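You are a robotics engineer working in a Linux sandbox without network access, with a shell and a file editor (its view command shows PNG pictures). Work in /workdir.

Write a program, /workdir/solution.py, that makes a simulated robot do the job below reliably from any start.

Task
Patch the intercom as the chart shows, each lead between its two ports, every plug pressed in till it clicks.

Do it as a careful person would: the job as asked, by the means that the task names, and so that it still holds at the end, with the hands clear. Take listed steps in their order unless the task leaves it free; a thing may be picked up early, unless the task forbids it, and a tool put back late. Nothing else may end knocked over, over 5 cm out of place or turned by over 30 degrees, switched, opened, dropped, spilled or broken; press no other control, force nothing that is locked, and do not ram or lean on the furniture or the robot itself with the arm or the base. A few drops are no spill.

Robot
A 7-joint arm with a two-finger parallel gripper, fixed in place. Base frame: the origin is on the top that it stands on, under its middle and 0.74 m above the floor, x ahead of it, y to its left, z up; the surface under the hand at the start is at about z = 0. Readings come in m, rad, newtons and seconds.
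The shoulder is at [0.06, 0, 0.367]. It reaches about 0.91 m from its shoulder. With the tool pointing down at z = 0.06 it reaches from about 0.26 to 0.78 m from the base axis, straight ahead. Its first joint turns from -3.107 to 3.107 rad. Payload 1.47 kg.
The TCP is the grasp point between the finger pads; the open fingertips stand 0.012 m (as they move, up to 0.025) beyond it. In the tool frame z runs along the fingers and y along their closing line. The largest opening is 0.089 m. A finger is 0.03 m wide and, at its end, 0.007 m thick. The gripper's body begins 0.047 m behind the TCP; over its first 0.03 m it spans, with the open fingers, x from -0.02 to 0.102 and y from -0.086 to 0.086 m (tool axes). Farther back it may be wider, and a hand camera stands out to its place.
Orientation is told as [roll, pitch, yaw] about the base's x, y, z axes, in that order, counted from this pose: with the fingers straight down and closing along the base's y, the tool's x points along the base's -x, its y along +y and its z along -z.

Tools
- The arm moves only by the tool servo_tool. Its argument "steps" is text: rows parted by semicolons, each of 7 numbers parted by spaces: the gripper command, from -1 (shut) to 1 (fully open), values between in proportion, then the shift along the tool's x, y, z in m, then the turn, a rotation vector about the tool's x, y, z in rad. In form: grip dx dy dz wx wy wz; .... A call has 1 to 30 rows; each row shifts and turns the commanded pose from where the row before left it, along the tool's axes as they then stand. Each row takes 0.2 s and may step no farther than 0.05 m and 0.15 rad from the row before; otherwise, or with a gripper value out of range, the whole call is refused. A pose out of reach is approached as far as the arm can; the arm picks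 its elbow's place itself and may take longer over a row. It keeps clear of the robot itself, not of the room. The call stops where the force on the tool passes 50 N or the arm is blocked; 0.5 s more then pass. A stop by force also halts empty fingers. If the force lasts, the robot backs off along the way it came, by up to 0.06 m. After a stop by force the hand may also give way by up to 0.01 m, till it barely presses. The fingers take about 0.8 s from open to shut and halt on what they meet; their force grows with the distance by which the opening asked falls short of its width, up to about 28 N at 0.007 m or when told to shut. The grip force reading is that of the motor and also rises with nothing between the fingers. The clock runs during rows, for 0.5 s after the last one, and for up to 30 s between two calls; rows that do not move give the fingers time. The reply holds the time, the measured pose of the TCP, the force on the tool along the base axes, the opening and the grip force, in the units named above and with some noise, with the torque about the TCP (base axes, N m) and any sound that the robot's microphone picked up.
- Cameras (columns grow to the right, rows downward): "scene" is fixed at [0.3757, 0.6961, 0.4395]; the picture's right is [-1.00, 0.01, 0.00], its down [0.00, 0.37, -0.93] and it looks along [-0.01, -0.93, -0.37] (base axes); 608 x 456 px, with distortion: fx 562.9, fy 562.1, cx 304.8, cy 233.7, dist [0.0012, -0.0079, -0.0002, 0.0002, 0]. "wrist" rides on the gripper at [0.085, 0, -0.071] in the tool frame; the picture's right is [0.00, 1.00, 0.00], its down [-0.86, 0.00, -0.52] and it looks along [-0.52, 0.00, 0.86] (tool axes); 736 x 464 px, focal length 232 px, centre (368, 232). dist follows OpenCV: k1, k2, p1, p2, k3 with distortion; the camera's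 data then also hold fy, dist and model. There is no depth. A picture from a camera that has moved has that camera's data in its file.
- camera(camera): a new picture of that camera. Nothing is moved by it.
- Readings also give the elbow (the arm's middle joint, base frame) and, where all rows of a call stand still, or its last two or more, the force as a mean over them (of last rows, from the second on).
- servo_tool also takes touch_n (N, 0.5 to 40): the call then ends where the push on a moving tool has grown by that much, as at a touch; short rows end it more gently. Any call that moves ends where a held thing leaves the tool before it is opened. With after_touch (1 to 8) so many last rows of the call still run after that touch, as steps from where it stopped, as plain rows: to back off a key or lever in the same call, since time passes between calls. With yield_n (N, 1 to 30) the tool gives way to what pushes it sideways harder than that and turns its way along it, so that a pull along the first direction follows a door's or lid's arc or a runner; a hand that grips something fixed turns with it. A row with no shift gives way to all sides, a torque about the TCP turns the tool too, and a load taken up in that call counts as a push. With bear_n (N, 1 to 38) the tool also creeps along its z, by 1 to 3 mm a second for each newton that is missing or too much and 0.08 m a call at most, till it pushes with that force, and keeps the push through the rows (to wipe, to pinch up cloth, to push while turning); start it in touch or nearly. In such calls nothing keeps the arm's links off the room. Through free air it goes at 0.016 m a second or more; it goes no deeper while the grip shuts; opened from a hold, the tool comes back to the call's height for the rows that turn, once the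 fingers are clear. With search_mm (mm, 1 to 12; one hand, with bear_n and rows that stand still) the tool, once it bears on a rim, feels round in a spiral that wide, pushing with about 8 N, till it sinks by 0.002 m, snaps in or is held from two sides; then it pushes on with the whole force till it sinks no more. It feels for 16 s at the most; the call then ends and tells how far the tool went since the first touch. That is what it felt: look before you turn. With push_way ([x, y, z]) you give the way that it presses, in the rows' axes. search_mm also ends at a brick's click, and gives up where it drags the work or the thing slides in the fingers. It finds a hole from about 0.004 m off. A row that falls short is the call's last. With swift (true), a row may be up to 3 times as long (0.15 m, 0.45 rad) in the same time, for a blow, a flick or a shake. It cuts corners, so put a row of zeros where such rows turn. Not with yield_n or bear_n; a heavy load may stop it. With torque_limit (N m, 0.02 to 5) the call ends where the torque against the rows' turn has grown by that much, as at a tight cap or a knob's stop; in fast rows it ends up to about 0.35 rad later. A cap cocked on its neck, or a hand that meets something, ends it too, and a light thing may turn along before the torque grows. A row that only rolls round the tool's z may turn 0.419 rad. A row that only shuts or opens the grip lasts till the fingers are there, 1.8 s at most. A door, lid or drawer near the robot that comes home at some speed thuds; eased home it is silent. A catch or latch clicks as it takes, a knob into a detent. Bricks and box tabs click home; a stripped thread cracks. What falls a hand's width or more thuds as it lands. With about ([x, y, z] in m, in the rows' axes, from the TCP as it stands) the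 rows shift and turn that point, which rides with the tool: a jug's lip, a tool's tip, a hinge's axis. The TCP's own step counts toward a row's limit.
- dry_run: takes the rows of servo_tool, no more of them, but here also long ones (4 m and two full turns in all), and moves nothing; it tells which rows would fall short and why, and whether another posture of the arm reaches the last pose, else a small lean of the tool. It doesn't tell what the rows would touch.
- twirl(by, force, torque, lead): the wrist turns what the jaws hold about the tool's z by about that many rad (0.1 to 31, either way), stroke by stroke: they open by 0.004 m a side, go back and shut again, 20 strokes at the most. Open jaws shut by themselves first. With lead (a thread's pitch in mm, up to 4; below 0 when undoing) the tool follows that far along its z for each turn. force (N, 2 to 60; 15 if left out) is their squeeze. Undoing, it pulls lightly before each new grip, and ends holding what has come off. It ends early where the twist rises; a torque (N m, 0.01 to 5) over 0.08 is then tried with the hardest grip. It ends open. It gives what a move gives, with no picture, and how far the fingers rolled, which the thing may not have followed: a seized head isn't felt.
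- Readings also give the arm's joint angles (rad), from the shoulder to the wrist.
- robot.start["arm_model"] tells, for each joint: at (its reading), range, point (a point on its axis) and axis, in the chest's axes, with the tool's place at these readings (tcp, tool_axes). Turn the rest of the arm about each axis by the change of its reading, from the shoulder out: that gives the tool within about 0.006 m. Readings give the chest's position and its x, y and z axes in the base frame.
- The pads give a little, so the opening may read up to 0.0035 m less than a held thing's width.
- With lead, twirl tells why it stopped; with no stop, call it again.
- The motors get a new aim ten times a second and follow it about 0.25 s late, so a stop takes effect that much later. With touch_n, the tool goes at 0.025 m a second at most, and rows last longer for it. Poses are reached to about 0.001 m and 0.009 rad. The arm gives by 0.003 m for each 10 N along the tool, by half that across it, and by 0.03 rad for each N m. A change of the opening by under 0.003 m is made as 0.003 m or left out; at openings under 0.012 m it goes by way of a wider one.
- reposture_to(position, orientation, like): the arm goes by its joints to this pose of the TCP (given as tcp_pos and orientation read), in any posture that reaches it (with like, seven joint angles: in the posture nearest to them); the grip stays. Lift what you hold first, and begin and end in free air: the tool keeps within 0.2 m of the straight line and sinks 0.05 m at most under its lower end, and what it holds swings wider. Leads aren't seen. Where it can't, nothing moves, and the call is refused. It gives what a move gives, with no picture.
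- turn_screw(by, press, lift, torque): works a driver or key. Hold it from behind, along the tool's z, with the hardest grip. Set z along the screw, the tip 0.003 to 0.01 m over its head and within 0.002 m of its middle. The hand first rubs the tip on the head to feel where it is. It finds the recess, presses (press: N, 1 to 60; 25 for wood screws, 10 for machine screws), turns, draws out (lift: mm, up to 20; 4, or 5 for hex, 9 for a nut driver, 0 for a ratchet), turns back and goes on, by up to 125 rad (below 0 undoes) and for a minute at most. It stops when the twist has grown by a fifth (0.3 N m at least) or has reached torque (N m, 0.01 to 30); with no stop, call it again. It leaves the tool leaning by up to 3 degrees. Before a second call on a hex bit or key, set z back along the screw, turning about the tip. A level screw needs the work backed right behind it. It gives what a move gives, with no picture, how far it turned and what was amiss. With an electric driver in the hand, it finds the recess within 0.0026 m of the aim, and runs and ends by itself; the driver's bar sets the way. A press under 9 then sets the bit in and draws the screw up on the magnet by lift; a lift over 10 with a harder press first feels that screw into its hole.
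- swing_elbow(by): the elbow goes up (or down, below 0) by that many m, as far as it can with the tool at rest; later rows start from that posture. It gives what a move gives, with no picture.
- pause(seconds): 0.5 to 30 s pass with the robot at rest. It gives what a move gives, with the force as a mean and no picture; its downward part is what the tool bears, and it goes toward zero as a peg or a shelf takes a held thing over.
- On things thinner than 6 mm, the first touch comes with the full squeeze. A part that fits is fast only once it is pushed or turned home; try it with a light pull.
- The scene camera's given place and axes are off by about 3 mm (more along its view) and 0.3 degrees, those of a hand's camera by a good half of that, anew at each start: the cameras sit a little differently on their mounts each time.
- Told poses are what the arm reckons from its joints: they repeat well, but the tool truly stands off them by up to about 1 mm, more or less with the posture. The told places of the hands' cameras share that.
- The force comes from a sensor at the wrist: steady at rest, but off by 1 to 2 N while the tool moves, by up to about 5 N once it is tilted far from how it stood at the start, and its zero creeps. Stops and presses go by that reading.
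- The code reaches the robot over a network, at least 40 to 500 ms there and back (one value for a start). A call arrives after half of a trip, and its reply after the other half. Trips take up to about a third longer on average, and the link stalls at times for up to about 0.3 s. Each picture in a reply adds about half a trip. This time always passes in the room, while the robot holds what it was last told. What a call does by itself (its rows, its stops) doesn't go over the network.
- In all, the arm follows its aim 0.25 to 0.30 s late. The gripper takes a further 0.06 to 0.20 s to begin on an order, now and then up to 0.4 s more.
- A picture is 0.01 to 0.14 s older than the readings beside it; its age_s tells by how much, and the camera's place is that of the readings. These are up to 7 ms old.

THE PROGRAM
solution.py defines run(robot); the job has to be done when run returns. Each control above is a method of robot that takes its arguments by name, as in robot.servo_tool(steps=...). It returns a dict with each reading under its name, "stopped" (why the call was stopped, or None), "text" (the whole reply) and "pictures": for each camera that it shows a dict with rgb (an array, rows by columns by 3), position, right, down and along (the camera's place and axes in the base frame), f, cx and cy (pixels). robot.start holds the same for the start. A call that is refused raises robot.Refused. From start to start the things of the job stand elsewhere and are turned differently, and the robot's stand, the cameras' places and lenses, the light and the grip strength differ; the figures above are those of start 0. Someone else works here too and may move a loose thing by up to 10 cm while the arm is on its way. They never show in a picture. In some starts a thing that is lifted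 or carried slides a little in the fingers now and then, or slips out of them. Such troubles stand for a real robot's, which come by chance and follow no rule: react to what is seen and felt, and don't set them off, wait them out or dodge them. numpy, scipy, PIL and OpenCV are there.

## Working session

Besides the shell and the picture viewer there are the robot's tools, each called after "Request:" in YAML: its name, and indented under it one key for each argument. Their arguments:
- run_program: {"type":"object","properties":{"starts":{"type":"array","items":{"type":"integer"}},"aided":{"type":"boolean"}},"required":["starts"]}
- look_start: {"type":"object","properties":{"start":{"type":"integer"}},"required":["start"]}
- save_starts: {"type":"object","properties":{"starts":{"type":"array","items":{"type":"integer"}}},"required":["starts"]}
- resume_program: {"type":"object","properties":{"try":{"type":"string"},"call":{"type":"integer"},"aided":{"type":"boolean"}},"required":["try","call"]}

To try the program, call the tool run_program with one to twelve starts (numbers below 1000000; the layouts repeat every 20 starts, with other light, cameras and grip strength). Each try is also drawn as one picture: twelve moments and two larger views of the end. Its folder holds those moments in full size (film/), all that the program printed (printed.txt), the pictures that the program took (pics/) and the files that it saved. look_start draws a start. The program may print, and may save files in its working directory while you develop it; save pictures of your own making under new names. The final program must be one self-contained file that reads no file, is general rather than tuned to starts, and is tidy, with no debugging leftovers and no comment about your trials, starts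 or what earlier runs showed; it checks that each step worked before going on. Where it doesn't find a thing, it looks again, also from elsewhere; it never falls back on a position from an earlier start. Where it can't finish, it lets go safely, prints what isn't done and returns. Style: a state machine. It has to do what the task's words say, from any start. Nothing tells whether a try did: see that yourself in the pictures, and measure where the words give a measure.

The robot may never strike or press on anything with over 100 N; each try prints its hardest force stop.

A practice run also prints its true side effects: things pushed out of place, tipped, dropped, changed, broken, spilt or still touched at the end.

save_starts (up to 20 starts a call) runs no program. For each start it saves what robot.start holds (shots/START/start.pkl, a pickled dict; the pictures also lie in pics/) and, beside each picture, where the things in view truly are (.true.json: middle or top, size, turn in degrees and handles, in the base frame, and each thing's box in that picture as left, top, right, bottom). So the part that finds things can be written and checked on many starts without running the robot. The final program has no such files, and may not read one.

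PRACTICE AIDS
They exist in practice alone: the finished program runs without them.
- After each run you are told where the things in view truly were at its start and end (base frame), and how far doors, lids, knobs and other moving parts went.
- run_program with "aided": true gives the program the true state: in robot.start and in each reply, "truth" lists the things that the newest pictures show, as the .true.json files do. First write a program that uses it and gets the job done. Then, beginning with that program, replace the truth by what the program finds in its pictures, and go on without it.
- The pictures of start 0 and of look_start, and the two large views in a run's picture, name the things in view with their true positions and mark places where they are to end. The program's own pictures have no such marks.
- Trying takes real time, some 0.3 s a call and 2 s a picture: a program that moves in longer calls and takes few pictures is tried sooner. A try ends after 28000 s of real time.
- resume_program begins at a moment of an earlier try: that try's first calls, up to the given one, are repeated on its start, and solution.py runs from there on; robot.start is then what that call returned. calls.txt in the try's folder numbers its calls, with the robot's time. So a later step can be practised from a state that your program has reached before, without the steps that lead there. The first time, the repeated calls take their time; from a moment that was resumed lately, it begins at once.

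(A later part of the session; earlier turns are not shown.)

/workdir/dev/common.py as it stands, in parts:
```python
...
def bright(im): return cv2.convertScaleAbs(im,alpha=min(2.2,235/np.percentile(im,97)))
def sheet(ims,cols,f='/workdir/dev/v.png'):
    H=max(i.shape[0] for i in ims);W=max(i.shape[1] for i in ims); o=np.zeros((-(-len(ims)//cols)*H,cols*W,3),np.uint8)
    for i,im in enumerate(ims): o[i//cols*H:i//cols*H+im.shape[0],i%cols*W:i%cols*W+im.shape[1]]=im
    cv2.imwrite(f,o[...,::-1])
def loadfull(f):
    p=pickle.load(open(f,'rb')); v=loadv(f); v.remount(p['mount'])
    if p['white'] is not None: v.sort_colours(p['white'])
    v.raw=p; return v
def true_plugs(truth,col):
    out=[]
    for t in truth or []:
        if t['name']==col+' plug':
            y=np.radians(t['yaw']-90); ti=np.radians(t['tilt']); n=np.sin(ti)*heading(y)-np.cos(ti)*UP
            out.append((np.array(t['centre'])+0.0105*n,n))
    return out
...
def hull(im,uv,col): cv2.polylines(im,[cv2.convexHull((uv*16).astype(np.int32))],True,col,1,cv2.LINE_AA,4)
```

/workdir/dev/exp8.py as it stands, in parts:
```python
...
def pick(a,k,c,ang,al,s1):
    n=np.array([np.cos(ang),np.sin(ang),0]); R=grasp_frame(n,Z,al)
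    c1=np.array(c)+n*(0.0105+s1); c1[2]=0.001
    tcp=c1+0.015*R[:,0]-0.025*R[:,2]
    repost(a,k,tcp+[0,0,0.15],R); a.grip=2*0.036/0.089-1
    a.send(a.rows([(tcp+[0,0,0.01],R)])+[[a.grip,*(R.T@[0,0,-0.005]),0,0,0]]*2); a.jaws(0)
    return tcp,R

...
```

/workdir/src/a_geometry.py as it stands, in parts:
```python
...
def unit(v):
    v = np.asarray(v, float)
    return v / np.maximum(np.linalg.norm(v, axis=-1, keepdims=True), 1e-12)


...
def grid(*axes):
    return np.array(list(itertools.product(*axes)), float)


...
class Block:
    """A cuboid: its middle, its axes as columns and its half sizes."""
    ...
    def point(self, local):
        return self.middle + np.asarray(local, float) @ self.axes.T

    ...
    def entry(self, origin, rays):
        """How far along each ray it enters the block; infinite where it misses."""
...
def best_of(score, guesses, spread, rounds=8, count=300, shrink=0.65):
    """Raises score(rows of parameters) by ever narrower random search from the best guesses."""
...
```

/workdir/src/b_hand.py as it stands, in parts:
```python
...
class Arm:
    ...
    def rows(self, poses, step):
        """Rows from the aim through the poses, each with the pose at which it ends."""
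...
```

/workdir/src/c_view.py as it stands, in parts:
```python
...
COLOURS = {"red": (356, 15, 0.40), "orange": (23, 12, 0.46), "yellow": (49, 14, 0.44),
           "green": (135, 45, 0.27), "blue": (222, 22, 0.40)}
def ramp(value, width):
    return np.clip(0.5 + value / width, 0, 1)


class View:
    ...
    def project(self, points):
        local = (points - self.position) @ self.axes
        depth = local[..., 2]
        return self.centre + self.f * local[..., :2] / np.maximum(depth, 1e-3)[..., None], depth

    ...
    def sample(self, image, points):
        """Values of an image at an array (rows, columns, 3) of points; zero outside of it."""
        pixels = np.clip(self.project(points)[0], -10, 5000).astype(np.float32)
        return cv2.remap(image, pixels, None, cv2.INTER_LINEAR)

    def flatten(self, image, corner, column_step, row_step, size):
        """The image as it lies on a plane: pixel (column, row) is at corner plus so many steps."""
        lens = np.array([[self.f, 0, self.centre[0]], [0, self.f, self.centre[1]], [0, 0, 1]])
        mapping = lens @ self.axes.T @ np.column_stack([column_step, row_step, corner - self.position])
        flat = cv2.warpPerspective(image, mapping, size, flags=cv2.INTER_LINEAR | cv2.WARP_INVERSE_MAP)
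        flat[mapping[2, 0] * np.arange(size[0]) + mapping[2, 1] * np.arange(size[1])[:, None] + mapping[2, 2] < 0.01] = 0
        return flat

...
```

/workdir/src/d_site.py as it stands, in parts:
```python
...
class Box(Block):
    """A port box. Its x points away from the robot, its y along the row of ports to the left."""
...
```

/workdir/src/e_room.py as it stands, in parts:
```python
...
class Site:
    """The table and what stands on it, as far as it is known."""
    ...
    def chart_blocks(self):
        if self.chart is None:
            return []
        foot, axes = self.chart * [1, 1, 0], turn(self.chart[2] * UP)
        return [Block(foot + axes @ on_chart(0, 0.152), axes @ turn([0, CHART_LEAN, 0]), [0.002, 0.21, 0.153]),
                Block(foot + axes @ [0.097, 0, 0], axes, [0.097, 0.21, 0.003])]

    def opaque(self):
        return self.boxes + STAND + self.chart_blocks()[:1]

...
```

```bash
cd /workdir; cat src/e_room.py; cat dev/common.py; cat dev/build.sh; cat dev/exp9.py
```

```text
# ------------------------------------------------------------------------- what the hand must avoid

STAND = [Block([-0.105, 0.043, 0.085], np.eye(3), [0.245, 0.174, 0.015]),
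         Block([0.03, 0, 0.035], np.eye(3), [0.11, 0.08, 0.035])]
WALL_BEHIND = 0.33


class Site:
    """The table and what stands on it, as far as it is known."""

    def __init__(self, chain):
        self.chain, self.boxes, self.chart = chain, [], None
        self.seated = {}

    def chart_blocks(self):
        if self.chart is None:
            return []
        foot, axes = self.chart * [1, 1, 0], turn(self.chart[2] * UP)
        return [Block(foot + axes @ on_chart(0, 0.152), axes @ turn([0, CHART_LEAN, 0]), [0.002, 0.21, 0.153]),
                Block(foot + axes @ [0.097, 0, 0], axes, [0.097, 0.21, 0.003])]

    def opaque(self):
        return self.boxes + STAND + self.chart_blocks()[:1]

    def tall_things(self):
        """Blocks that the arm's links could touch, each with a margin."""
        if self.chart is None:
            return [(Block([0, 0, 0], np.eye(3), [2, 2, 0.27]), 0)]
        exchange = self.boxes[1]
        wall = Block(exchange.point([WALL_BEHIND + 0.2, 0, 0]), exchange.axes, [0.2, 1.5, 1.5])
        return [(self.chart_blocks()[0], 0.012), (wall, 0.005)]

    def obstacles(self, airborne):
        """Blocks with margins; `airborne` adds the space that loose cables may take."""
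        found = self.tall_things() + [(block, 0.003) for block in STAND + self.chart_blocks()[1:]]
        found.append((Block(self.chain.foot + 0.27 * UP, np.eye(3), [0, 0, 0.15]), 0.066))
        for box in self.boxes:
            found += [(box, 0), (Block(box.middle * [1, 1, 0], box.axes, [0.012, 0.156, 0.007]), 0)]
        for b, port in self.seated:
            found.append((Block(self.boxes[b].ports[port], self.boxes[b].axes, [0.007, 0.008, 0.038]), 0))
        if airborne:
            found.append((Block([0, 0, 0], np.eye(3), [2, 2, 0.04]), 0))
            if self.boxes:
                top = 0.115 if self.seated else 0.065
                found.append((Block(self.between_boxes(), self.boxes[0].axes, [0.13, 0.16, top]), 0))
        return found

    def between_boxes(self):
        return (self.boxes[0].middle + self.boxes[1].middle) / 2 * [1, 1, 0]

    def clearance(self, positions, tools, cloud, airborne=False):
        """For each pose of the tool, how much room is left beyond the margins."""
        local, margins = cloud
        points = positions[:, None] + local @ tools.transpose(0, 2, 1)
        room = (points[..., 2] - np.maximum(margins - 0.002, 0)).min(1) + 0.0003
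        for block, margin in self.obstacles(airborne):
            near = block.distance(points[:, ::8]).min(1) < margin + 0.09
            if near.any():
                room[near] = np.minimum(room[near], (block.distance(points[near]) - margins).min(1) - margin)
        return room

    def reachable(self, positions, tools, spare=0.04):
        """Whether the arm reaches each pose with its links clear, and its joint angles there."""
        angles, room, joints = self.chain.inverse(positions, tools)
        links = np.stack([joints[:, 5], joints[:, 6], (joints[:, 3] + 2 * joints[:, 5]) / 3], 1)
        good = room > spare
        for block, margin in self.tall_things():
            good &= block.distance(links).min(1) > margin + 0.06
        return good, angles

    def crossing(self, start, goal, sweep, bulge):
        """Poses along an arc round the robot, with the hand turning by `sweep`."""
        (a, a_axes), (b, b_axes), foot = start, goal, self.chain.foot
        yaws = yaw_of(a_axes), yaw_of(b_axes)
        leans = [turn_between(pointing_down(yaw), axes) for yaw, axes in zip(yaws, (a_axes, b_axes))]
        polar = np.array([[np.linalg.norm((p - foot)[:2]), bearing(p - foot), p[2]] for p in (a, b)])
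        count = 2 + int(max((np.linalg.norm(b - a) + 2 * abs(bulge)) / 0.03, abs(sweep) / 0.125,
                            np.linalg.norm(leans[1] - leans[0]) / 0.125))
        poses = []
        for t in np.linspace(0, 1, count):
            radius, angle, z = polar[0] + t * (polar[1] - polar[0])
            poses.append((foot + (radius + bulge * np.sin(np.pi * t)) * heading(angle) + z * UP,
                          pointing_down(yaws[0] + t * sweep) @ turn(leans[0] + t * (leans[1] - leans[0]))))
        return poses

    def route(self, start, goal, cloud, last_joint, ceiling=0.42):
        """Poses that lead up, across and down from start to goal without a touch, or None."""
        short = wrap(yaw_of(goal[1]) - yaw_of(start[1]))
        low = min(start[0][2], goal[0][2])
        heights = [low] + [z for z in np.arange(0.10, ceiling + 0.01, 0.04) if z > low + 0.02]
        ways = [(height + 0.5 * abs(bulge) + 0.03 * abs(sweep), height, sweep, bulge) for height in heights
                for sweep in (short, short - np.copysign(2 * np.pi, short)) for bulge in (0, 0.06, -0.08)]
        for _, height, sweep, bulge in sorted(ways):
            ends = [(np.array([*p[:2], max(p[2], height)]), axes) for p, axes in (start, goal)]
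            across = self.crossing(*ends, sweep, bulge)
            positions, tools = (np.array(part) for part in zip(*across))
            if self.clearance(positions[1:], tools[1:], cloud, airborne=True).min() < 0:
                continue
            good, angles = self.reachable(positions[1:], tools[1:], 0.01)
            if not good.all() or np.abs(np.diff(angles[:, 6], prepend=last_joint)).max() > 2.5:
                continue
            rise = [across[0]] * 2 if ends[0][0][2] > start[0][2] + 0.005 else []
            sink = [across[-1], goal] if ends[1][0][2] > goal[0][2] + 0.005 else []
            return rise + across[1:] + sink + [goal]
        return None

    def viewpoints(self, target, distance, half_size, now, earlier=(), toward=None, yaw=None):
        """Poses of the tool from which the camera sees the target past the fingers, the best first."""
        yaw = yaw_of(now[1]) if yaw is None else yaw
        options = grid(np.radians(np.arange(0, 360, 30)), np.radians([36, 24, 8]),
                       yaw + np.radians([0, -30, 30, -60, 60, -90, 90, -135, 135, 180]), [1, 1.15, 1.35, 1.6, 2])
        azimuth, off, yaws, factor = options.T
        sight = np.column_stack([np.sin(off) * np.cos(yaw + azimuth), np.sin(off) * np.sin(yaw + azimuth), np.cos(off)])
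        ahead = np.arctan2(-sight[:, 0] * np.cos(yaws) - sight[:, 1] * np.sin(yaws), sight[:, 2])
        leeway = np.maximum(0.4 - half_size / (distance * factor), 0)
        lean = np.clip(0, -ahead - 0.19 - leeway, -ahead - 0.19 + leeway)
        tools = turn(yaws[:, None] * UP) @ turn(lean[:, None] * [0, 1, 0]) @ pointing_down(0)
        cameras = target + sight * distance * factor[:, None]
        positions = cameras - tools @ [0.085, 0, -0.071]
        cost = 1.5 * (factor - 1) + 0.3 * np.abs(yaws - yaw) + 0.3 * np.abs(lean) - 0.6 * off
        cost += 0.5 * np.linalg.norm(positions - now[0], axis=1)
        for position in earlier:
            cost += 2.0 * np.maximum(0, 1 - np.arccos(np.clip(sight @ unit(position - target), -1, 1))) ** 2
        if toward is not None:
            cost += 3.0 * np.linalg.norm(sight - toward, axis=1)
        for block in self.opaque():
            cost += 2.0 * np.isfinite(block.entry(target + 0.006 * sight, sight))
        cloud, order = hand_cloud(0.03), np.argsort(cost)
        for chunk in np.array_split(order, len(order) // 60):
            chunk = chunk[self.clearance(positions[chunk], tools[chunk], cloud, airborne=True) > 0]
            if len(chunk):
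                for index in chunk[self.reachable(positions[chunk], tools[chunk], 0.12)[0]]:
                    yield positions[index], tools[index]


import sys,pickle,time,glob,os
exec(''.join(open(f).read() for f in sorted(glob.glob('/workdir/src/[a-y]_*.py'))))
np.set_printoptions(precision=3,suppress=True,linewidth=200)
def loadv(f):
    p=pickle.load(open(f,'rb')); r=p['read']
    v=View(p,np.array(r['tcp_pos']),Rotation.from_euler('xyz',r['orientation']).as_matrix()@TOOL_AT_ZERO,r['gripper_width']); v.truth=p['truth']; return v
S12=(0,1,2,3,4,5,8,9,10,13,17,19)
PAINT={'red':(255,0,0),'orange':(255,128,0),'yellow':(255,255,0),'green':(0,255,0),'blue':(0,80,255)}
def paint(v): return np.clip(sum(v.colour[k][...,None]*np.array(c) for k,c in PAINT.items())+0.2*v.grey[...,None],0,255).astype(np.uint8)
def bright(im): return cv2.convertScaleAbs(im,alpha=min(2.2,235/np.percentile(im,97)))
def sheet(ims,cols,f='/workdir/dev/v.png'):
    H=max(i.shape[0] for i in ims);W=max(i.shape[1] for i in ims); o=np.zeros((-(-len(ims)//cols)*H,cols*W,3),np.uint8)
    for i,im in enumerate(ims): o[i//cols*H:i//cols*H+im.shape[0],i%cols*W:i%cols*W+im.shape[1]]=im
    cv2.imwrite(f,o[...,::-1])
def loadfull(f):
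    p=pickle.load(open(f,'rb')); v=loadv(f); v.remount(p['mount'])
    if p['white'] is not None: v.sort_colours(p['white'])
    v.raw=p; return v
def true_plugs(truth,col):
    out=[]
    for t in truth or []:
        if t['name']==col+' plug':
            y=np.radians(t['yaw']-90); ti=np.radians(t['tilt']); n=np.sin(ti)*heading(y)-np.cos(ti)*UP
            out.append((np.array(t['centre'])+0.0105*n,n))
    return out
def crop(v,X,H=40,S=5,img=None):
    c=v.project(X)[0]; M=np.array([[S,0,-(c[0]-H)*S],[0,S,-(c[1]-H)*S]])
    im=cv2.warpAffine(v.rgb if img is None else img,M,(2*H*S,2*H*S),flags=cv2.INTER_CUBIC)
    return (bright(im) if img is None else im),lambda P:((v.project(P)[0]-c+H)*S)
def hull(im,uv,col): cv2.polylines(im,[cv2.convexHull((uv*16).astype(np.int32))],True,col,1,cv2.LINE_AA,4)
#!/bin/sh
cat /workdir/src/[a-y]_*.py "$@" > /workdir/solution.py && python3 -c "import ast;ast.parse(open('/workdir/solution.py').read())"
import pickle,time
class J:
    def __init__(s,robot):
        s.robot=robot; s.arm=Arm(robot); s.site=Site(s.arm.chain); s.mount=np.zeros(6); s.white=None; s.n=0
    def pic(s,tag):
        r=s.robot.camera(camera='wrist'); p=r['pictures']['wrist']; a=s.arm
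        d=dict(p); d['read']={k:v for k,v in a.reply.items() if k!='pictures'}; d['truth']=r.get('truth'); d['mount']=s.mount; d['white']=s.white
        d['boxes']=[b.pose for b in s.site.boxes]; d['chart']=s.site.chart
        pickle.dump(d,open(f'{s.n:03d}_{tag}.pkl','wb')); s.n+=1; s.truth=d['truth']
        v=View(p,a.position,a.axes,a.opening); v.remount(s.mount)
        if s.white is not None: v.sort_colours(s.white)
        return v
    def look(s,tag,target,distance,half,**k):
        a=s.arm; t=time.process_time()
        for i,goal in enumerate(itertools.islice(s.site.viewpoints(target,distance,half,a.aim,**k),6)):
            way=s.site.route(a.aim,goal,hand_cloud(0.03),a.angles[6])
            if way is None: continue
            t=time.process_time()-t; ok=a.follow(way)
            q=a.chain.inverse(goal[0][None],goal[1][None])[0][0]
            if not ok or np.abs(q-a.angles).max()>0.5: print(tag,i,ok,a.reply['stopped'],'cpu',round(t,1),goal[0].round(2),a.angles.round(1),q.round(1))
            return s.pic(tag)
        print('no view',tag)
def run(robot):
    j=J(robot); a=j.arm; site=j.site
    a.grip=2*0.03/FULL_OPENING-1; a.shift([0,0,max(0,0.38-a.position[2])])
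    V=[]
    for b in np.radians([-75,-25,25,75])*(1 if a.position[1]<0 else -1):
        a.reposture(a.chain.foot+0.33*heading(b)+0.38*UP,pointing_down(b,-0.4)); V.append(j.pic('o'))
    site.boxes=find_boxes(V); room=site.boxes[0]
    P=room.point(grid([.012,.02],np.linspace(-.12,.12,20),[.015]))
    j.white=np.median(np.vstack([v.sample(v.rgb,P[None])[0][v.sample(v.clear,P[None])[0]>.99] for v in V]),0)
    for v in V: v.sort_colours(j.white)
    site.chart=find_chart(V,site.boxes[1]); print(room.pose.round(3),site.chart.round(3),read_chart(V,site.chart,site.boxes))
    mid=site.between_boxes()+0.04*UP; C=[]
    turns=[-1.57,0,1.57,2.9] if a.position[1]<0 else [1.57,0,-1.57,-2.9]
    for t in turns:
        C.append(j.look('c',mid,0.23,0.09,yaw=room.pose[2]+t,toward=UP))
    r=survey_boxes(C,site.boxes)
    if r is None: print('survey failed')
    else: site.boxes,j.mount=r; print([b.pose.round(4) for b in site.boxes],(j.mount*1000).round(1))
    for v in V+C: v.remount(j.mount)
    site.chart=find_chart(V+C,site.boxes[1]); print(read_chart(V+C,site.chart,site.boxes)); 
    T={}
    for f in range(4):
        for t in pickle.load(open(f'{f:03d}_o.pkl','rb'))['truth']:
            if 'plug' in t['name']: T[t['name'].split()[0]]=np.array(t['centre'])
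    for k in sorted(T,key=lambda k:T[k][1]*turns[0]*-1):
        E=[]
        for i in range(3):
            v=j.look(k,T[k],0.22,0.03,earlier=E)
            if v: E.append(v.position)
    print(a.reply['time'],a.angles)
```

```bash
cd /workdir; cat dev/exp6.py | head -150; echo ------; cat dev/exp8.py | tail -60; echo; cat dev/t_pm.py; cat dev/mont.py; ls runs; ls runs/013_start7
```

```text
Z=np.array([0,0,1.])
def down(yaw): return grasp_frame([np.cos(yaw),np.sin(yaw),0],Z,np.pi/2)
def held(a,tag):
    a.pic(tag); T=plugs(a); t=min(T,key=lambda t:np.linalg.norm(np.array(t['centre'])-a.p))
    y=np.radians(t['yaw']-90); ti=np.radians(t['tilt']); n=np.array([np.cos(y)*np.sin(ti),np.sin(y)*np.sin(ti),-np.cos(ti)])
    c=a.R.T@(np.array(t['centre'])-a.p); n=a.R.T@n; al=np.arctan2(n[0],n[2]); print('      in hand',(c*1000).round(1),round(np.degrees(al),1)); return c,al
def pick(a,k,c,ang,al,s1):
    n=np.array([np.cos(ang),np.sin(ang),0]); R=grasp_frame(n,Z,al)
    c1=np.array(c)+n*(0.0105+s1); c1[2]=0.001
    tcp=c1+0.015*R[:,0]-0.025*R[:,2]
    repost(a,k,tcp+[0,0,0.15],R); a.grip=2*0.036/0.089-1
    a.send(a.rows([(tcp+[0,0,0.01],R)])+[[a.grip,*(R.T@[0,0,-0.005]),0,0,0]]*2); a.jaws(0)
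    return tcp,R

def pivot(a,W,Y,goal=0.05):
    Rw=down(0)
    c,al=held(a,'p0')
    c=c[[0,2]]; nn=lambda al:np.array([np.sin(al),np.cos(al)]); uu=lambda al:np.array([np.cos(al),-np.sin(al)])
    Pv=c-0.0085*nn(al)+0.003*uu(al)
    K=lambda b:Pv+0.033*nn(b)+0.001*uu(b)
    at=lambda b,pre:(np.array([W-K(b)[0]+pre,Y,0.055-0.009+K(b)[1]]),Rw)
    p,_=at(al,-0.006)
    a.send(a.rows([(p+[-0.005,0,0.03],Rw),(p,Rw)]))
    a.send(a.rows([at(b,0.0048/np.cos(b)) for b in np.linspace(al,goal,8)],step=0.003))
    c,al=held(a,'p1')
    a.send(a.rows([(a.cp+[-0.015,0,0.0],a.cR),(a.cp+[-0.015,0,0.04],a.cR)]))
def run(robot):
    a=Arm(robot); k=Kin(robot.start); a.col='blue'
    pivot(a,0.3405,-0.325)
    c,al=held(a,'h1'); a.pic('s1','scene')
    R=Ry(al)@down(0); tip=c+0.0245*np.array([np.sin(al),0,np.cos(al)]); tip[1]=0
    P=np.array([0.389,-0.1507,0.055])
    a.send(a.rows([(a.cp+[0,0,0.04],R),(P+[0,0,0.08]-R@tip,R),(P+[0,0,0.02]-R@tip,R)])); held(a,'h2'); a.pic('s2','scene')
    a.go(P+[0,0,0.003]-R@tip,R,step=0.005)
    a.go(P+[0,0,-0.016]-R@tip,R,step=0.002,touch_n=4); held(a,'h3')
    a.send([[-1,0,0,0,0,0,0]]*3,bear_n=25,search_mm=4); print(a.last['text'][:400]); held(a,'h4')
------
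Z=np.array([0,0,1.])
def down(yaw): return grasp_frame([np.cos(yaw),np.sin(yaw),0],Z,np.pi/2)
def held(a,tag):
    a.pic(tag); T=plugs(a); t=min(T,key=lambda t:np.linalg.norm(np.array(t['centre'])-a.p))
    y=np.radians(t['yaw']-90); ti=np.radians(t['tilt']); n=np.array([np.cos(y)*np.sin(ti),np.sin(y)*np.sin(ti),-np.cos(ti)])
    c=a.R.T@(np.array(t['centre'])-a.p); n=a.R.T@n; al=np.arctan2(n[0],n[2]); print('      in hand',(c*1000).round(1),round(np.degrees(al),1)); return c,al
def pick(a,k,c,ang,al,s1):
    n=np.array([np.cos(ang),np.sin(ang),0]); R=grasp_frame(n,Z,al)
    c1=np.array(c)+n*(0.0105+s1); c1[2]=0.001
    tcp=c1+0.015*R[:,0]-0.025*R[:,2]
    repost(a,k,tcp+[0,0,0.15],R); a.grip=2*0.036/0.089-1
    a.send(a.rows([(tcp+[0,0,0.01],R)])+[[a.grip,*(R.T@[0,0,-0.005]),0,0,0]]*2); a.jaws(0)
    return tcp,R

def pivot(a,W,Y,goal=0.05):
    Rw=down(0)
    c,al=held(a,'p0')
    c=c[[0,2]]; nn=lambda al:np.array([np.sin(al),np.cos(al)]); uu=lambda al:np.array([np.cos(al),-np.sin(al)])
    Pv=c-0.0085*nn(al)+0.003*uu(al)
    K=lambda b:Pv+0.033*nn(b)+0.001*uu(b)
    at=lambda b,pre:(np.array([W-K(b)[0]+pre,Y,0.055-0.009+K(b)[1]]),Rw)
    p,_=at(al,-0.006)
    a.send(a.rows([(p+[-0.005,0,0.03],Rw),(p,Rw)]))
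    a.send(a.rows([at(b,0.0048/np.cos(b)) for b in np.linspace(al,goal,8)],step=0.003))
    c,al=held(a,'p1')
    a.send(a.rows([(a.cp+[-0.015,0,0.0],a.cR),(a.cp+[-0.015,0,0.04],a.cR)]))

def run(robot):
    a=Arm(robot); k=Kin(robot.start); a.col='blue'
    pivot(a,0.3405,-0.325)
    c,al=held(a,'h1')
    R=Rz(np.pi)@Ry(al)@down(0); tip=c+0.0245*np.array([np.sin(al),0,np.cos(al)]); tip[1]=0
    P=np.array([0.2495,-0.3007,0.030])
    a.send(a.rows([(a.cp+[0,0,0.04],a.cR),(P+[0,0,0.12]-R@tip,Rz(-1.57)@down(0)),(P+[0,0,0.08]-R@tip,R),(P+[0,0,0.003]-R@tip,R)])); held(a,'h2'); a.pic('s2','scene')
    a.go(P+[0,0,-0.016]-R@tip,R,step=0.002,touch_n=4)
    a.send([[-1,0,0,0,0,0,0]]*3,bear_n=25,search_mm=4); print(a.last['stopped'],a.last.get('heard')); held(a,'h4')
    a.go(a.cp+[0,0,0.004],step=0.001,touch_n=4); held(a,'h5')
    a.jaws(0.03)
    a.go(a.cp+[0,0,0.2]); held(a,'h6'); a.pic('s6','scene')
    repost(a,k,[0.38,0.36,0.30],down(np.pi/2)); a.pic('f0','scene')
    repost(a,k,[0.38,0.36,0.30],down(0)); a.pic('f1','scene')
    a.go([0.38,0.36,0.22],down(-np.pi/2)); a.pic('f2','scene')

from common import *
ims=[];ims2=[]
for s,col,k in((11,'yellow',0),(11,'blue',1),(7,'red',2),(18,'green',0),(7,'orange',1)):
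    v=loadfull(sorted(glob.glob(f'../runs/013_start{s}/*_{col}.pkl'))[k])
    T=true_plugs(v.truth,col); 
    for img,L in((None,ims),(paint(v),ims2)):
        im,pr=crop(v,T[-1][0],36,5,img)
        for o,n in T:
            A=np.column_stack([np.cross(UP,n),UP,n])
            hull(im,pr(o+grid((-.008,.008),(-.007,.007),(-.025,0))@A.T),(255,255,255)); hull(im,pr(o+grid((-.00585,.00585),(-.004,.004),(.014,0))@A.T),(0,255,255))
            hull(im,pr(o+np.array([[r*np.cos(a),r*np.sin(a),z] for r,z in((.0045,-.025),(.003,-.035)) for a in np.arange(8)*np.pi/4])@A.T),(255,0,255))
        L.append(im)
sheet(ims+ims2,5)
import sys,cv2,numpy as np,glob
# mont.py dir cols scale name[:x0,y0,x1,y1] ...
d=sys.argv[1]; d=sorted(glob.glob(f'/workdir/runs/{d}*'))[-1] if not d.startswith('/') else d
cols=int(sys.argv[2]); sc=float(sys.argv[3]); ims=[]
for a in sys.argv[4:]:
    n,*c=a.split(':')
    for f in sorted(glob.glob(f'{d}/{n}.png')):
        im=cv2.imread(f)
        if c: x0,y0,x1,y1=map(int,c[0].split(',')); im=im[y0:y1,x0:x1]
        im=cv2.resize(im,None,fx=sc,fy=sc,interpolation=cv2.INTER_CUBIC if sc>1 else cv2.INTER_AREA)
        im=cv2.convertScaleAbs(im,alpha=min(2.0,max(1,220/np.percentile(im,98))))
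        cv2.putText(im,f.split('/')[-1][:-4],(3,14),0,0.5,(0,255,255),1); ims.append(im)
H=max(i.shape[0] for i in ims);W=max(i.shape[1] for i in ims)
rows=-(-len(ims)//cols); o=np.zeros((rows*H,cols*W,3),np.uint8)
for i,im in enumerate(ims): o[i//cols*H:i//cols*H+im.shape[0],i%cols*W:i%cols*W+im.shape[1]]=im
cv2.imwrite('/workdir/dev/v.png',o)
002_start4
003_start4
004_start4
005_start4
006_start4
007_start4
008_start4
009_start4
010_start4
011_start0
011_start1
011_start10
011_start13
011_start17
011_start19
011_start2
011_start3
011_start4
011_start5
011_start8
011_start9
012_start4
013_start11
013_start12
013_start14
013_start15
013_start16
013_start18
013_start6
013_start7
014_start12
000_o.pkl
001_o.pkl
002_o.pkl
003_o.pkl
004_c.pkl
005_c.pkl
006_c.pkl
007_c.pkl
008_orange.pkl
009_orange.pkl
010_orange.pkl
011_red.pkl
012_red.pkl
013_red.pkl
014_yellow.pkl
015_yellow.pkl
016_yellow.pkl
017_blue.pkl
018_blue.pkl
019_blue.pkl
020_green.pkl
021_green.pkl
022_green.pkl
calls.txt
film
film.png
pics
printed.txt
solution.py
```

View /workdir/start0/pics/000_scene.png

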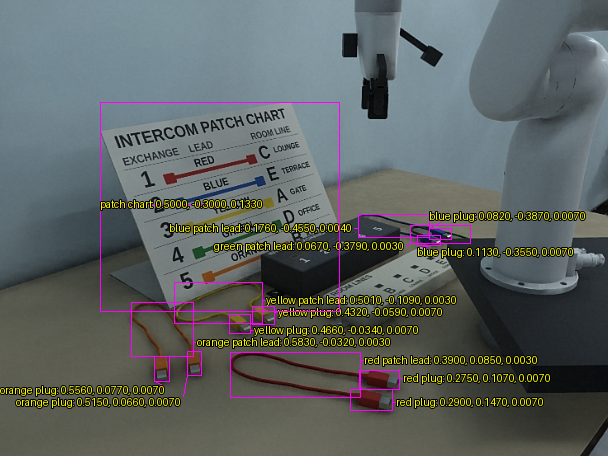

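```bash
cd /workdir/dev; cat > t_look.py <<'E'
from common import *
s=sys.argv[1]; ims=[]
for f in sorted(glob.glob(f'../runs/{s}/*.pkl'))[int(sys.argv[2]):int(sys.argv[3])]:
    v=loadfull(f); im=bright(v.rgb); cv2.putText(im,os.path.basename(f),(3,14),0,.5,(255,255,0)); ims.append(im)
sheet(ims,int(sys.argv[4]) if len(sys.argv)>4 else 2)
E
python3 t_look.py 013_start7 8 14 2
```

```text
(no output)
```

View /workdir/dev/v.png

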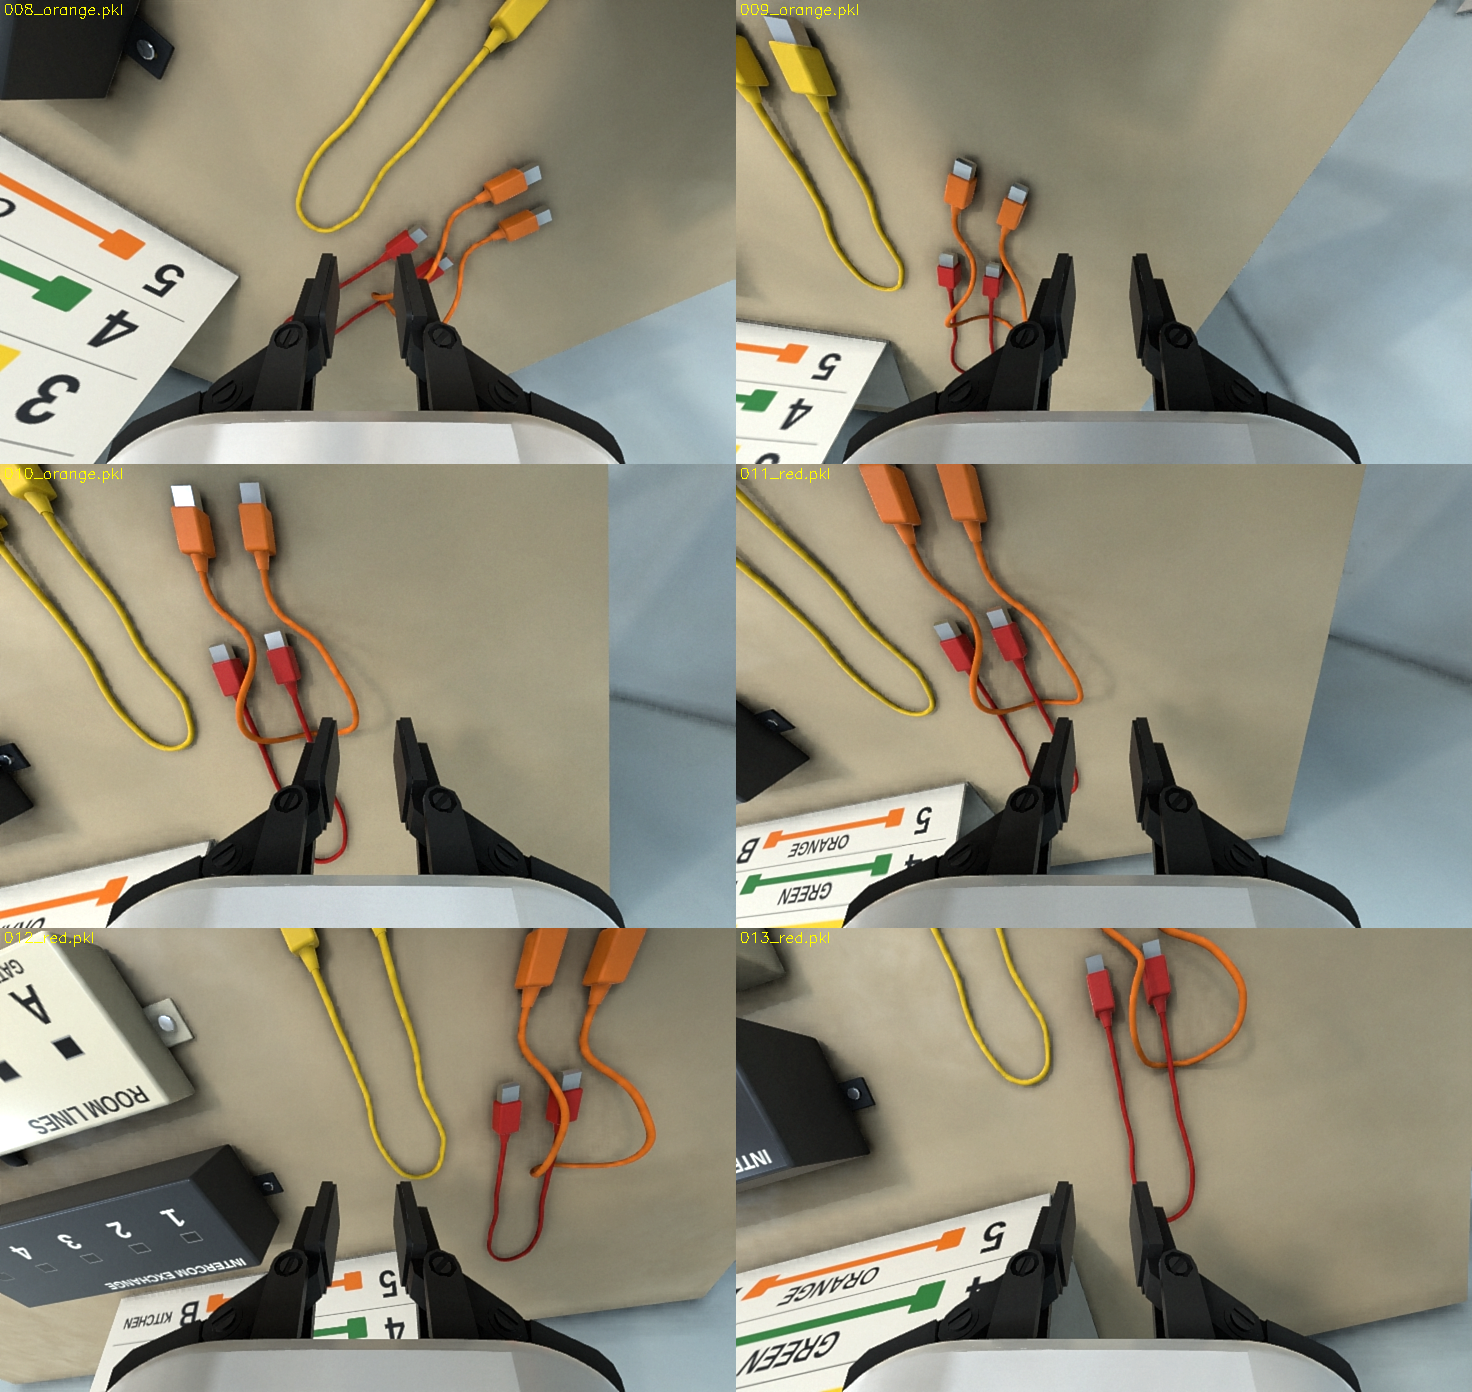

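```bash
cd /workdir; cat > src/f_plugs.py <<'E'
# ------------------------------------------------------------------------------------ plugs and cables

NOSE_LENGTH = 0.014
BODY_MIDDLE = -0.0125
BODY_HALF = np.array([0.008, 0.007, 0.0125])
CABLE_RADIUS = 0.0022


class Plug:
    """A plug's pose: the origin is where its nose leaves the body, z along the nose, x across the wide side."""

    def __init__(self, origin, axes):
        self.origin, self.axes, self.nose = origin, axes, axes[:, 2]
        self.middle, self.tip = origin + BODY_MIDDLE * self.nose, origin + NOSE_LENGTH * self.nose
        self.block = Block(origin - 0.0105 * self.nose, axes, [0.008, 0.007, 0.0245])


def nose_axes(yaw, rise, roll):
    """Axes of plugs whose noses head toward `yaw`; with no rise and no roll they lie on a wide face."""
    lying = np.array([[0, 0, 1.0], [1, 0, 0], [0, 1, 0]])
    return Rotation.from_euler("ZYX", np.column_stack([yaw, -rise, roll])).as_matrix() @ lying


class Patch:
    """The pixels of a view round a spot: their rays, how far they are of one colour, and what they count for."""

    def __init__(self, view, colour, spot, site, cell):
        middle, depth = view.project(spot)
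        sight = unit(spot - view.position)
        across = unit(np.cross(sight, view.axes[:, 0]))
        steps = np.arange(-0.034, 0.0341, cell)
        disc = grid(steps, steps)
        points = spot + disc[np.linalg.norm(disc, axis=1) < 0.034] @ np.array([across, np.cross(sight, across)])
        value, other, clear = (view.sample(image, points[None])[0] for image in (view.colour[colour], view.coloured, view.clear))
        weight = clear * (1 - (other - value)) * (1 - site.hidden(view.position, points, 0.012))
        kept = weight > 0.05
        self.camera, self.rays = view.position, unit(points[kept] - view.position).astype(np.float32)
        self.value, self.weight = value[kept], weight[kept]
        self.cell, self.blur = cell, float(max(cell, 2.0 * depth / view.f))

    def cover(self, middles, axes):
        """For each pose of a plug, how far its coloured parts and its bare nose cover each pixel."""
        offset = self.camera - (middles - BODY_MIDDLE * axes[:, :, 2])
        ways = axes.transpose(2, 0, 1)
        way, moment = ((rows.astype(np.float32) @ self.rays.T) for rows in (ways, np.cross(ways, offset)))
        (x, y, z), slope = np.abs(way), 1 / np.sqrt(1.0001 - way ** 2)
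        beside = np.abs(moment[2]) * slope[2]

        def part(width, height, back, front, radius=None):
            middle, half = (back + front) / 2, (front - back) / 2
            gap = np.maximum((np.abs(moment[0] + middle * way[1]) - height * z - half * y) * slope[0],
                             (np.abs(moment[1] - middle * way[0]) - width * z - half * x) * slope[1])
            return ramp(-np.maximum(gap, beside - (radius or (width * y + height * x) * slope[2])), self.blur)

        body = part(0.0077, 0.0067, -0.0247, -0.0003)
        tail = np.maximum(part(0.0036, 0.0036, -0.034, -0.02, 0.0036), part(0.002, 0.002, -0.041, -0.02, 0.002))
        nose = part(0.0058, 0.004, 0, 0.0135)
        nose = nose * np.where((offset * ways[2]).sum(1)[:, None] > 0, np.float32(1), 1 - body)
        return np.maximum(body, tail) * (1 - nose), nose

    def gain(self, middles, axes):
        """How much better a plug at each pose explains the pixels than none does, in square centimetres."""
        coloured, nose = self.cover(middles, axes)
        return (coloured @ (self.weight * (2 * self.value - 1)) - 0.5 * nose @ (self.weight * self.value)) * (100 * self.cell) ** 2


def plug_spots(views, colour, site):
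    """Points at which the views show something of this colour as thick as a plug, the likeliest first."""
    depths = [cv2.distanceTransform(np.uint8(view.colour[colour] * view.clear > 0.5), cv2.DIST_L2, 5) for view in views]
    lifts, trials, lows = np.arange(0.007, 0.09, 0.003), [], []
    for view, depth in zip(views, depths):
        pixels = np.argwhere((depth > 1.9) & (depth >= cv2.dilate(depth, np.ones((7, 7)))))[:, ::-1]
        rays = unit(view.rays(pixels))
        reach = site.first_hit(view.position, rays)
        thick = depth[pixels[:, 1], pixels[:, 0]] / view.f * reach * (rays @ view.axes[:, 2])
        kept = (rays[:, 2] < -0.2) & (thick > 0.004)
        kept &= np.all([block.entry(view.position, rays) > reach for block in site.chart_blocks()[:1]], 0)
        along = reach[kept, None] + lifts / rays[kept, 2:]
        trials.append((view.position + along[..., None] * rays[kept, None]).reshape(-1, 3))
        lows.append(np.tile(lifts, kept.sum()))
    points, score = np.vstack(trials), -3.0 * np.concatenate(lows)
    if not len(points):
        return []
    for view, depth in zip(views, depths):
        own, any_colour, clear, thick = (view.pick(image, points) for image in (view.colour[colour], view.coloured, view.clear, depth))
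        thick = thick * view.project(points)[1] / view.f
        known = clear * (1 - (any_colour - own)) * (1 - site.hidden(view.position, points, 0.008))
        score += known * (np.clip(thick / 0.003 - 1.1, -1.1, 1.2) - 2 * ramp(thick - 0.013, 0.004))
    for block in site.seated_blocks(colour):
        score[block.distance(points) < 0.006] = -1
    spots = []
    while len(spots) < 5 and score.max() > 0.15:
        spots.append(points[np.argmax(score)])
        score[np.linalg.norm(points - spots[-1], axis=1) < 0.014] = -1
    return spots


def fit_plug(views, colour, spot, site):
    """The plug round a spot whose outline suits the views best, or None if none suits them."""
    rough = [Patch(view, colour, spot, site, 0.002) for view in views]
    outline = np.vstack([grid(*[(-h, h) for h in BODY_HALF]), grid((-.0058, .0058), (-.004, .004), [0.0265])])

    def sunk(middles, axes):
        points = middles[:, None] + outline @ axes.transpose(0, 2, 1)
        height = np.minimum.reduce([points[..., 2]] + [box.distance(points) for box in site.boxes])
        return np.maximum(-height - 0.0005, 0)

    def score(rows):
        middles, axes = rows[:, :3], nose_axes(*rows[:, 3:].T)
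        return sum(patch.gain(middles, axes) for patch in rough) - 150 * sunk(middles, axes).sum(1)

    turns = grid(np.radians(np.arange(0, 360, 20)), np.radians([-70, -45, -20, 0, 25, 55]), np.radians([0, 45]))
    guess, _ = best_of(score, np.hstack([np.tile(spot, (len(turns), 1)), turns]), [.003, .003, .002, .2, .2, .3], 7, 150)
    fine = [Patch(view, colour, guess[:3], site, 0.0009) for view in views]

    def misses(row):
        middles, axes = row[None, :3], nose_axes(*row[3:, None])
        pixels = [(patch.cover(middles, axes)[0][0] - patch.value) * np.sqrt(patch.weight) for patch in fine]
        return np.concatenate(pixels + [3000 * sunk(middles, axes)[0]]).astype(float)

    def refined(row, free):
        scale = np.array([.001, .001, .001, .05, .05, .1])
        moved = lambda change: row + scale * ((change - 10) @ np.eye(6)[free])
        fit = least_squares(lambda change: misses(moved(change)), np.full(len(free), 10.0), diff_step=0.01, max_nfev=15)
        return fit.cost, moved(fit.x)

    fits = [refined(guess + [0, 0, 0, 0, 0, roll], list(range(6))) for roll in (0, np.pi / 2)]
    if abs(guess[4]) < 0.3 and guess[2] < 0.013:
        cost, row = refined(np.array([*guess[:2], BODY_HALF[1], guess[3], 0, 0]), [0, 1, 3])
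        fits.append((cost - 4 * len(views), row))
    row = min(fits, key=lambda fit: fit[0])[1]
    middles, axes = row[None, :3], nose_axes(*row[3:, None])
    areas = np.array([patch.cover(middles, axes)[0][0] @ patch.weight * (100 * patch.cell) ** 2 for patch in fine])
    gains = np.array([patch.gain(middles, axes)[0] for patch in fine])
    plug = Plug(row[:3] - BODY_MIDDLE * axes[0, :, 2], axes[0])
    plug.info = areas, gains, [f[0] for f in fits]
    return plug


def find_plugs(views, colour, site, near):
    """The loose plugs of this colour that the views show round a point."""
    plugs = []
    for spot in plug_spots(views, colour, site):
        if np.linalg.norm(spot - near) < 0.08 and all(plug.block.distance(spot) > 0.003 for plug in plugs):
            plug = fit_plug(views, colour, spot, site)
            if plug and all(other.block.distance(plug.middle) > 0.002 for other in plugs):
                plugs.append(plug)
    return plugs


E
python3 - <<'E'
import re
p='/workdir/src/c_view.py'; s=open(p).read()
s=s.replace('''    def flatten(self, image''','''    def pick(self, image, points):
        """Values of an image at the pixels nearest to any number of points; zero outside of it."""
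        pixels, depth = self.project(points)
        column, row = np.clip(np.round(pixels) + 1, 0, np.array(image.shape[::-1]) + 1).astype(int).T
        return np.pad(image, 1)[row, column] * (depth > 0.01)

    def flatten(self, image''',1)
open(p,'w').write(s)
p='/workdir/src/e_room.py'; s=open(p).read()
s=s.replace('''    def tall_things(self):''','''    def first_hit(self, origin, rays):
        """How far along each ray it meets the table or something opaque."""
        table = origin[2] / np.maximum(-rays[:, 2], 1e-3)
        return np.minimum.reduce([table] + [block.entry(origin, rays) for block in self.opaque()])

    def hidden(self, origin, points, slack):
        """Whether something opaque stands before each point, by more than the slack."""
        distance, rays = np.linalg.norm(points - origin, axis=1), unit(points - origin)
        return np.any([block.entry(origin, rays) < distance - slack for block in self.opaque()], 0)

    def seated_blocks(self, colour=None):
        return [Block(self.boxes[b].ports[port], self.boxes[b].axes, [0.007, 0.008, 0.038])
                for (b, port), lead in self.seated.items() if colour in (None, lead)]

    def tall_things(self):''',1)
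s=s.replace('''        for b, port in self.seated:
            found.append((Block(self.boxes[b].ports[port], self.boxes[b].axes, [0.007, 0.008, 0.038]), 0))
''','''        found += [(block, 0) for block in self.seated_blocks()]
''')
open(p,'w').write(s)
E
cd dev; cat >> common.py <<'E'
def site_of(v):
    s=Site(None); s.boxes=[Box(p,n) for p,n in zip(v.raw['boxes'],('room','exchange'))]; s.chart=v.raw['chart']; s.seated=v.raw.get('seated',{}); return s
def draw_plug(im,pr,p,col=(255,255,255)):
    hull(im,pr(p.origin+grid((-.008,.008),(-.007,.007),(-.025,0))@p.axes.T),col); hull(im,pr(p.origin+grid((-.00585,.00585),(-.004,.004),(.014,0))@p.axes.T),(0,255,255))
E
cat > t_fit.py <<'E'
from common import *
for s in (7,11,18):
  for col in COLOURS:
    V=[loadfull(f) for f in sorted(glob.glob(f'../runs/013_start{s}/*_{col}.pkl'))]
    if not V: continue
    site=site_of(V[0]); T=max((true_plugs(v.truth,col) for v in V),key=len); t=time.time()
    P=find_plugs(V,col,site,T[-1][0]); print(s,col,len(V),len(T),round(time.time()-t,1))
    for p in P:
        o,n=min(T,key=lambda t:np.linalg.norm(t[0]-p.origin))
        print('    ',((p.origin-o)@p.axes*1000).round(1),round(np.degrees(np.arccos(np.clip(n@p.nose,-1,1))),1),'x.up',round(p.axes[2,0],2),p.info[0].round(1),p.info[1].round(1),np.round(p.info[2]))
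E
python3 t_fit.py
```

```text
7 red 3 2 4.4
     [-0.2  0.   1.1] 0.1 x.up 0.0 [4.7 5.4 5.3] [4.  4.8 4.9] [252. 258. 243.]
     [0.3 0.7 1. ] 0.9 x.up 0.04 [5.7 3.7 5.7] [5.2 2.8 5.2] [219. 227. 223.]
     [ 2.6 28.5 38.2] 106.5 x.up -0.23 [3.7 2.6 1. ] [ 1.8  1.3 -1. ] [816. 839.]
     [ 30.9 -30.7  -4.8] 108.0 x.up 0.6 [5.4 1.7 0.5] [ 1.8 -1.7 -0.5] [528. 523.]
     [  3.2 -51.7  32.4] 54.9 x.up 0.34 [3.1 1.3 4.2] [-2.1 -1.3  2.8] [768. 746.]
7 orange 3 2 4.4
     [ 0.2  0.  -0. ] 0.4 x.up 0.0 [6.2 5.  6.2] [5.5 4.3 5.4] [287. 304. 278.]
     [0.6 0.  0.6] 0.2 x.up 0.0 [6.2 4.6 6. ] [5.3 3.7 5.5] [326. 346. 318.]
     [ 27.9 -31.1   2.7] 38.9 x.up 0.75 [6.  1.8 4.7] [ 1.6 -0.3  3.5] [1045. 1032.]
7 yellow 3 2 2.5
     [0.  0.  0.6] 0.2 x.up 0.0 [6.  5.9 5.5] [5.5 5.3 5. ] [396. 407. 384.]
     [-0.4  0.   0.4] 0.1 x.up 0.0 [6.2 5.9 5.6] [5.7 5.3 5. ] [420. 429. 409.]
     [ 11.   -1.3 -45.1] 52.2 x.up 0.55 [4.1 0.  0. ] [ 2.8 -0.   0. ] [318. 305.]
7 green 3 2 2.6
     [-0.4  0.   0.3] 0.4 x.up 0.0 [5.8 5.2 5.6] [4.5 3.9 4.2] [263. 268. 254.]
     [-0.5  0.   0.3] 0.3 x.up 0.0 [5.9 5.4 5.3] [4.4 3.7 3.7] [298. 296. 288.]
     [ 19.8 -10.8  40. ] 130.0 x.up 0.59 [5.3 1.1 4.6] [ 1.5 -1.1  1.7] [837. 833.]
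7 blue 3 2 3.3
     [0.5 1.6 1.3] 0.9 x.up 1.0 [5.5 5.2 4.7] [4.5 4.5 3.2] [303. 300. 301.]
     [-2.1  0.   1.1] 0.8 x.up 0.0 [5.9 5.3 1. ] [4.6 4.8 0.3] [346. 343. 336.]
     [  5.8 -34.5   8.4] 1.4 x.up 0.69 [4.9 4.7 0.2] [2.7 1.5 0.2] [586. 586.]
     [  0.4  -1.6 -42.8] 87.3 x.up 0.3 [3.6 0.  0.1] [ 1.8  0.  -0.1] [407. 407.]
11 red 3 2 3.9
     [0.5 0.  0.1] 0.1 x.up 0.0 [5.8 4.7 6.2] [4.9 3.8 5.3] [876. 896. 874.]
     [ 0.7  0.  -0.3] 0.3 x.up 0.0 [6.1 4.4 5.7] [5.3 3.7 5. ] [969. 989. 964.]
     [17.7  2.9  9.4] 45.6 x.up 0.7 [4.7 2.8 5.8] [4.1 1.  2.9] [1252. 1250.]
     [-7.6 -9.1 24.1] 91.6 x.up -0.01 [2.9 3.4 3.2] [1.8 2.3 1.7] [1069. 1093.]
11 orange 3 2 2.8
     [0.4 0.  0. ] 0.4 x.up 0.0 [6.  5.7 5.2] [5.2 4.9 4.7] [357. 394. 353.]
     [ 0.3 -0.5 -0.6] 0.5 x.up 0.02 [6.  5.8 5.6] [5.4 4.9 4.8] [307. 322. 307.]
     [  6.9  -1.6 -46.5] 86.2 x.up 0.04 [0.  3.6 0. ] [ 0.   1.9 -0. ] [246. 233.]
     [ -1.5  35.6 -36.6] 95.4 x.up 0.14 [0.  2.7 0. ] [-0.   1.7  0. ] [231. 251.]
11 yellow 3 2 2.7
     [ 0.4 -0.5 -0. ] 1.1 x.up 0.01 [5.9 6.  6.1] [5.4 5.4 5.6] [392. 413. 397.]
     [ 0.1 -0.6 -0.2] 0.3 x.up 0.0 [6.1 5.9 5.9] [5.5 5.5 5.4] [400. 421. 402.]
     [  4.4  21.4 -20.7] 20.6 x.up 0.73 [5.5 4.6 4.7] [ 3.3 -0.2  1. ] [1170. 1177.]
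11 green 3 2 3.1
     [1.1 0.2 0. ] 1.4 x.up 0.13 [5.3 5.9 5.2] [4.2 4.8 4.1] [314. 322. 317.]
     [ 0.8 -0.  -0.1] 0.9 x.up 0.17 [5.6 6.  5.5] [4.6 4.8 4.1] [308. 309. 311.]
     [-4.  -2.9 42.4] 107.0 x.up 0.12 [3.  5.1 1.9] [ 2.1  1.1 -0. ] [954. 959.]
     [ -4.4   2.9 -58.8] 83.6 x.up 0.07 [0.  2.6 0. ] [-0.   1.7  0. ] [191. 213.]
11 blue 3 2 5.0
     [-0.1  0.  -0.7] 0.4 x.up 0.0 [4.4 6.2 5.5] [3.5 4.9 4.3] [221. 238. 219.]
     [ 0.8  0.  -0.1] 0.4 x.up 0.0 [4.9 6.2 5.9] [3.7 5.1 4.3] [228. 232. 226.]
     [44.3 -0.8 18.7] 47.4 x.up 0.62 [1.1 5.9 4.4] [-1.1  0.7  2.4] [869. 864.]
     [  0.6   5.  -62. ] 62.4 x.up 0.46 [0.  2.9 0. ] [-0.   1.8  0. ] [207. 229.]
18 red 3 2 4.8
     [-0.1  0.   1.3] 0.0 x.up 0.0 [6.  3.5 6. ] [5.3 3.  5.4] [238. 236. 228.]
     [0.3 0.  1.7] 0.6 x.up 0.0 [6.1 3.5 5.7] [5.2 3.1 5. ] [268. 267. 260.]
     [-23.8  42.2  17.7] 64.4 x.up -0.29 [5.7 1.7 3.9] [ 0.5 -0.2  2.8] [830. 835.]
18 yellow 3 2 3.4
     [0.3 0.  1.6] 0.4 x.up 0.0 [5.6 6.2 5.2] [4.8 5.5 4.8] [331. 341. 328.]
     [0.3 0.  2. ] 0.5 x.up 0.0 [5.8 6.1 5.7] [5.1 5.5 5.1] [298. 306. 296.]
18 green 3 2 4.2
     [-1.5  0.   0.7] 0.1 x.up 0.0 [5.8 5.8 6. ] [4.5 4.9 5. ] [338. 334. 330.]
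     [-1.3  0.   0.3] 0.0 x.up 0.0 [6.  5.8 5.7] [5.  4.8 4.5] [366. 364. 360.]
     [  2.7  26.6 -10.5] 21.9 x.up 0.7 [5.6 4.7 4.6] [ 3.   0.7 -1.3] [1115. 1132.]
     [ -4.1   4.2 -54.6] 98.2 x.up -0.13 [0.  2.6 0. ] [-0.   1.7  0. ] [202. 222.]
     [ 7.7 45.7 48.2] 90.3 x.up -0.01 [4.9 0.8 1.8] [ 0.9 -0.8 -1.8] [435. 444.]
18 blue 3 2 3.4
     [-1.5  0.  -0. ] 0.1 x.up 0.0 [6.1 4.6 6.1] [5.2 3.5 5.2] [274. 272. 268.]
     [-1.1  0.   0.5] 0.2 x.up 0.0 [6.2 4.2 6. ] [5.3 3.5 5.1] [274. 299. 268.]
     [41.7  9.  17.1] 44.1 x.up 0.58 [4.6 1.1 4.9] [ 1.1 -1.1  2.1] [1066. 1071.]
     [ 13.6 -11.4 -55.9] 127.7 x.up 0.63 [0.  2.6 0. ] [ 0.   0.8 -0. ] [226. 225.]
     [ 16.8   7.2 -48.3] 129.4 x.up 0.55 [0.  2.5 0. ] [-0.  1.  0.] [191. 199.]
```

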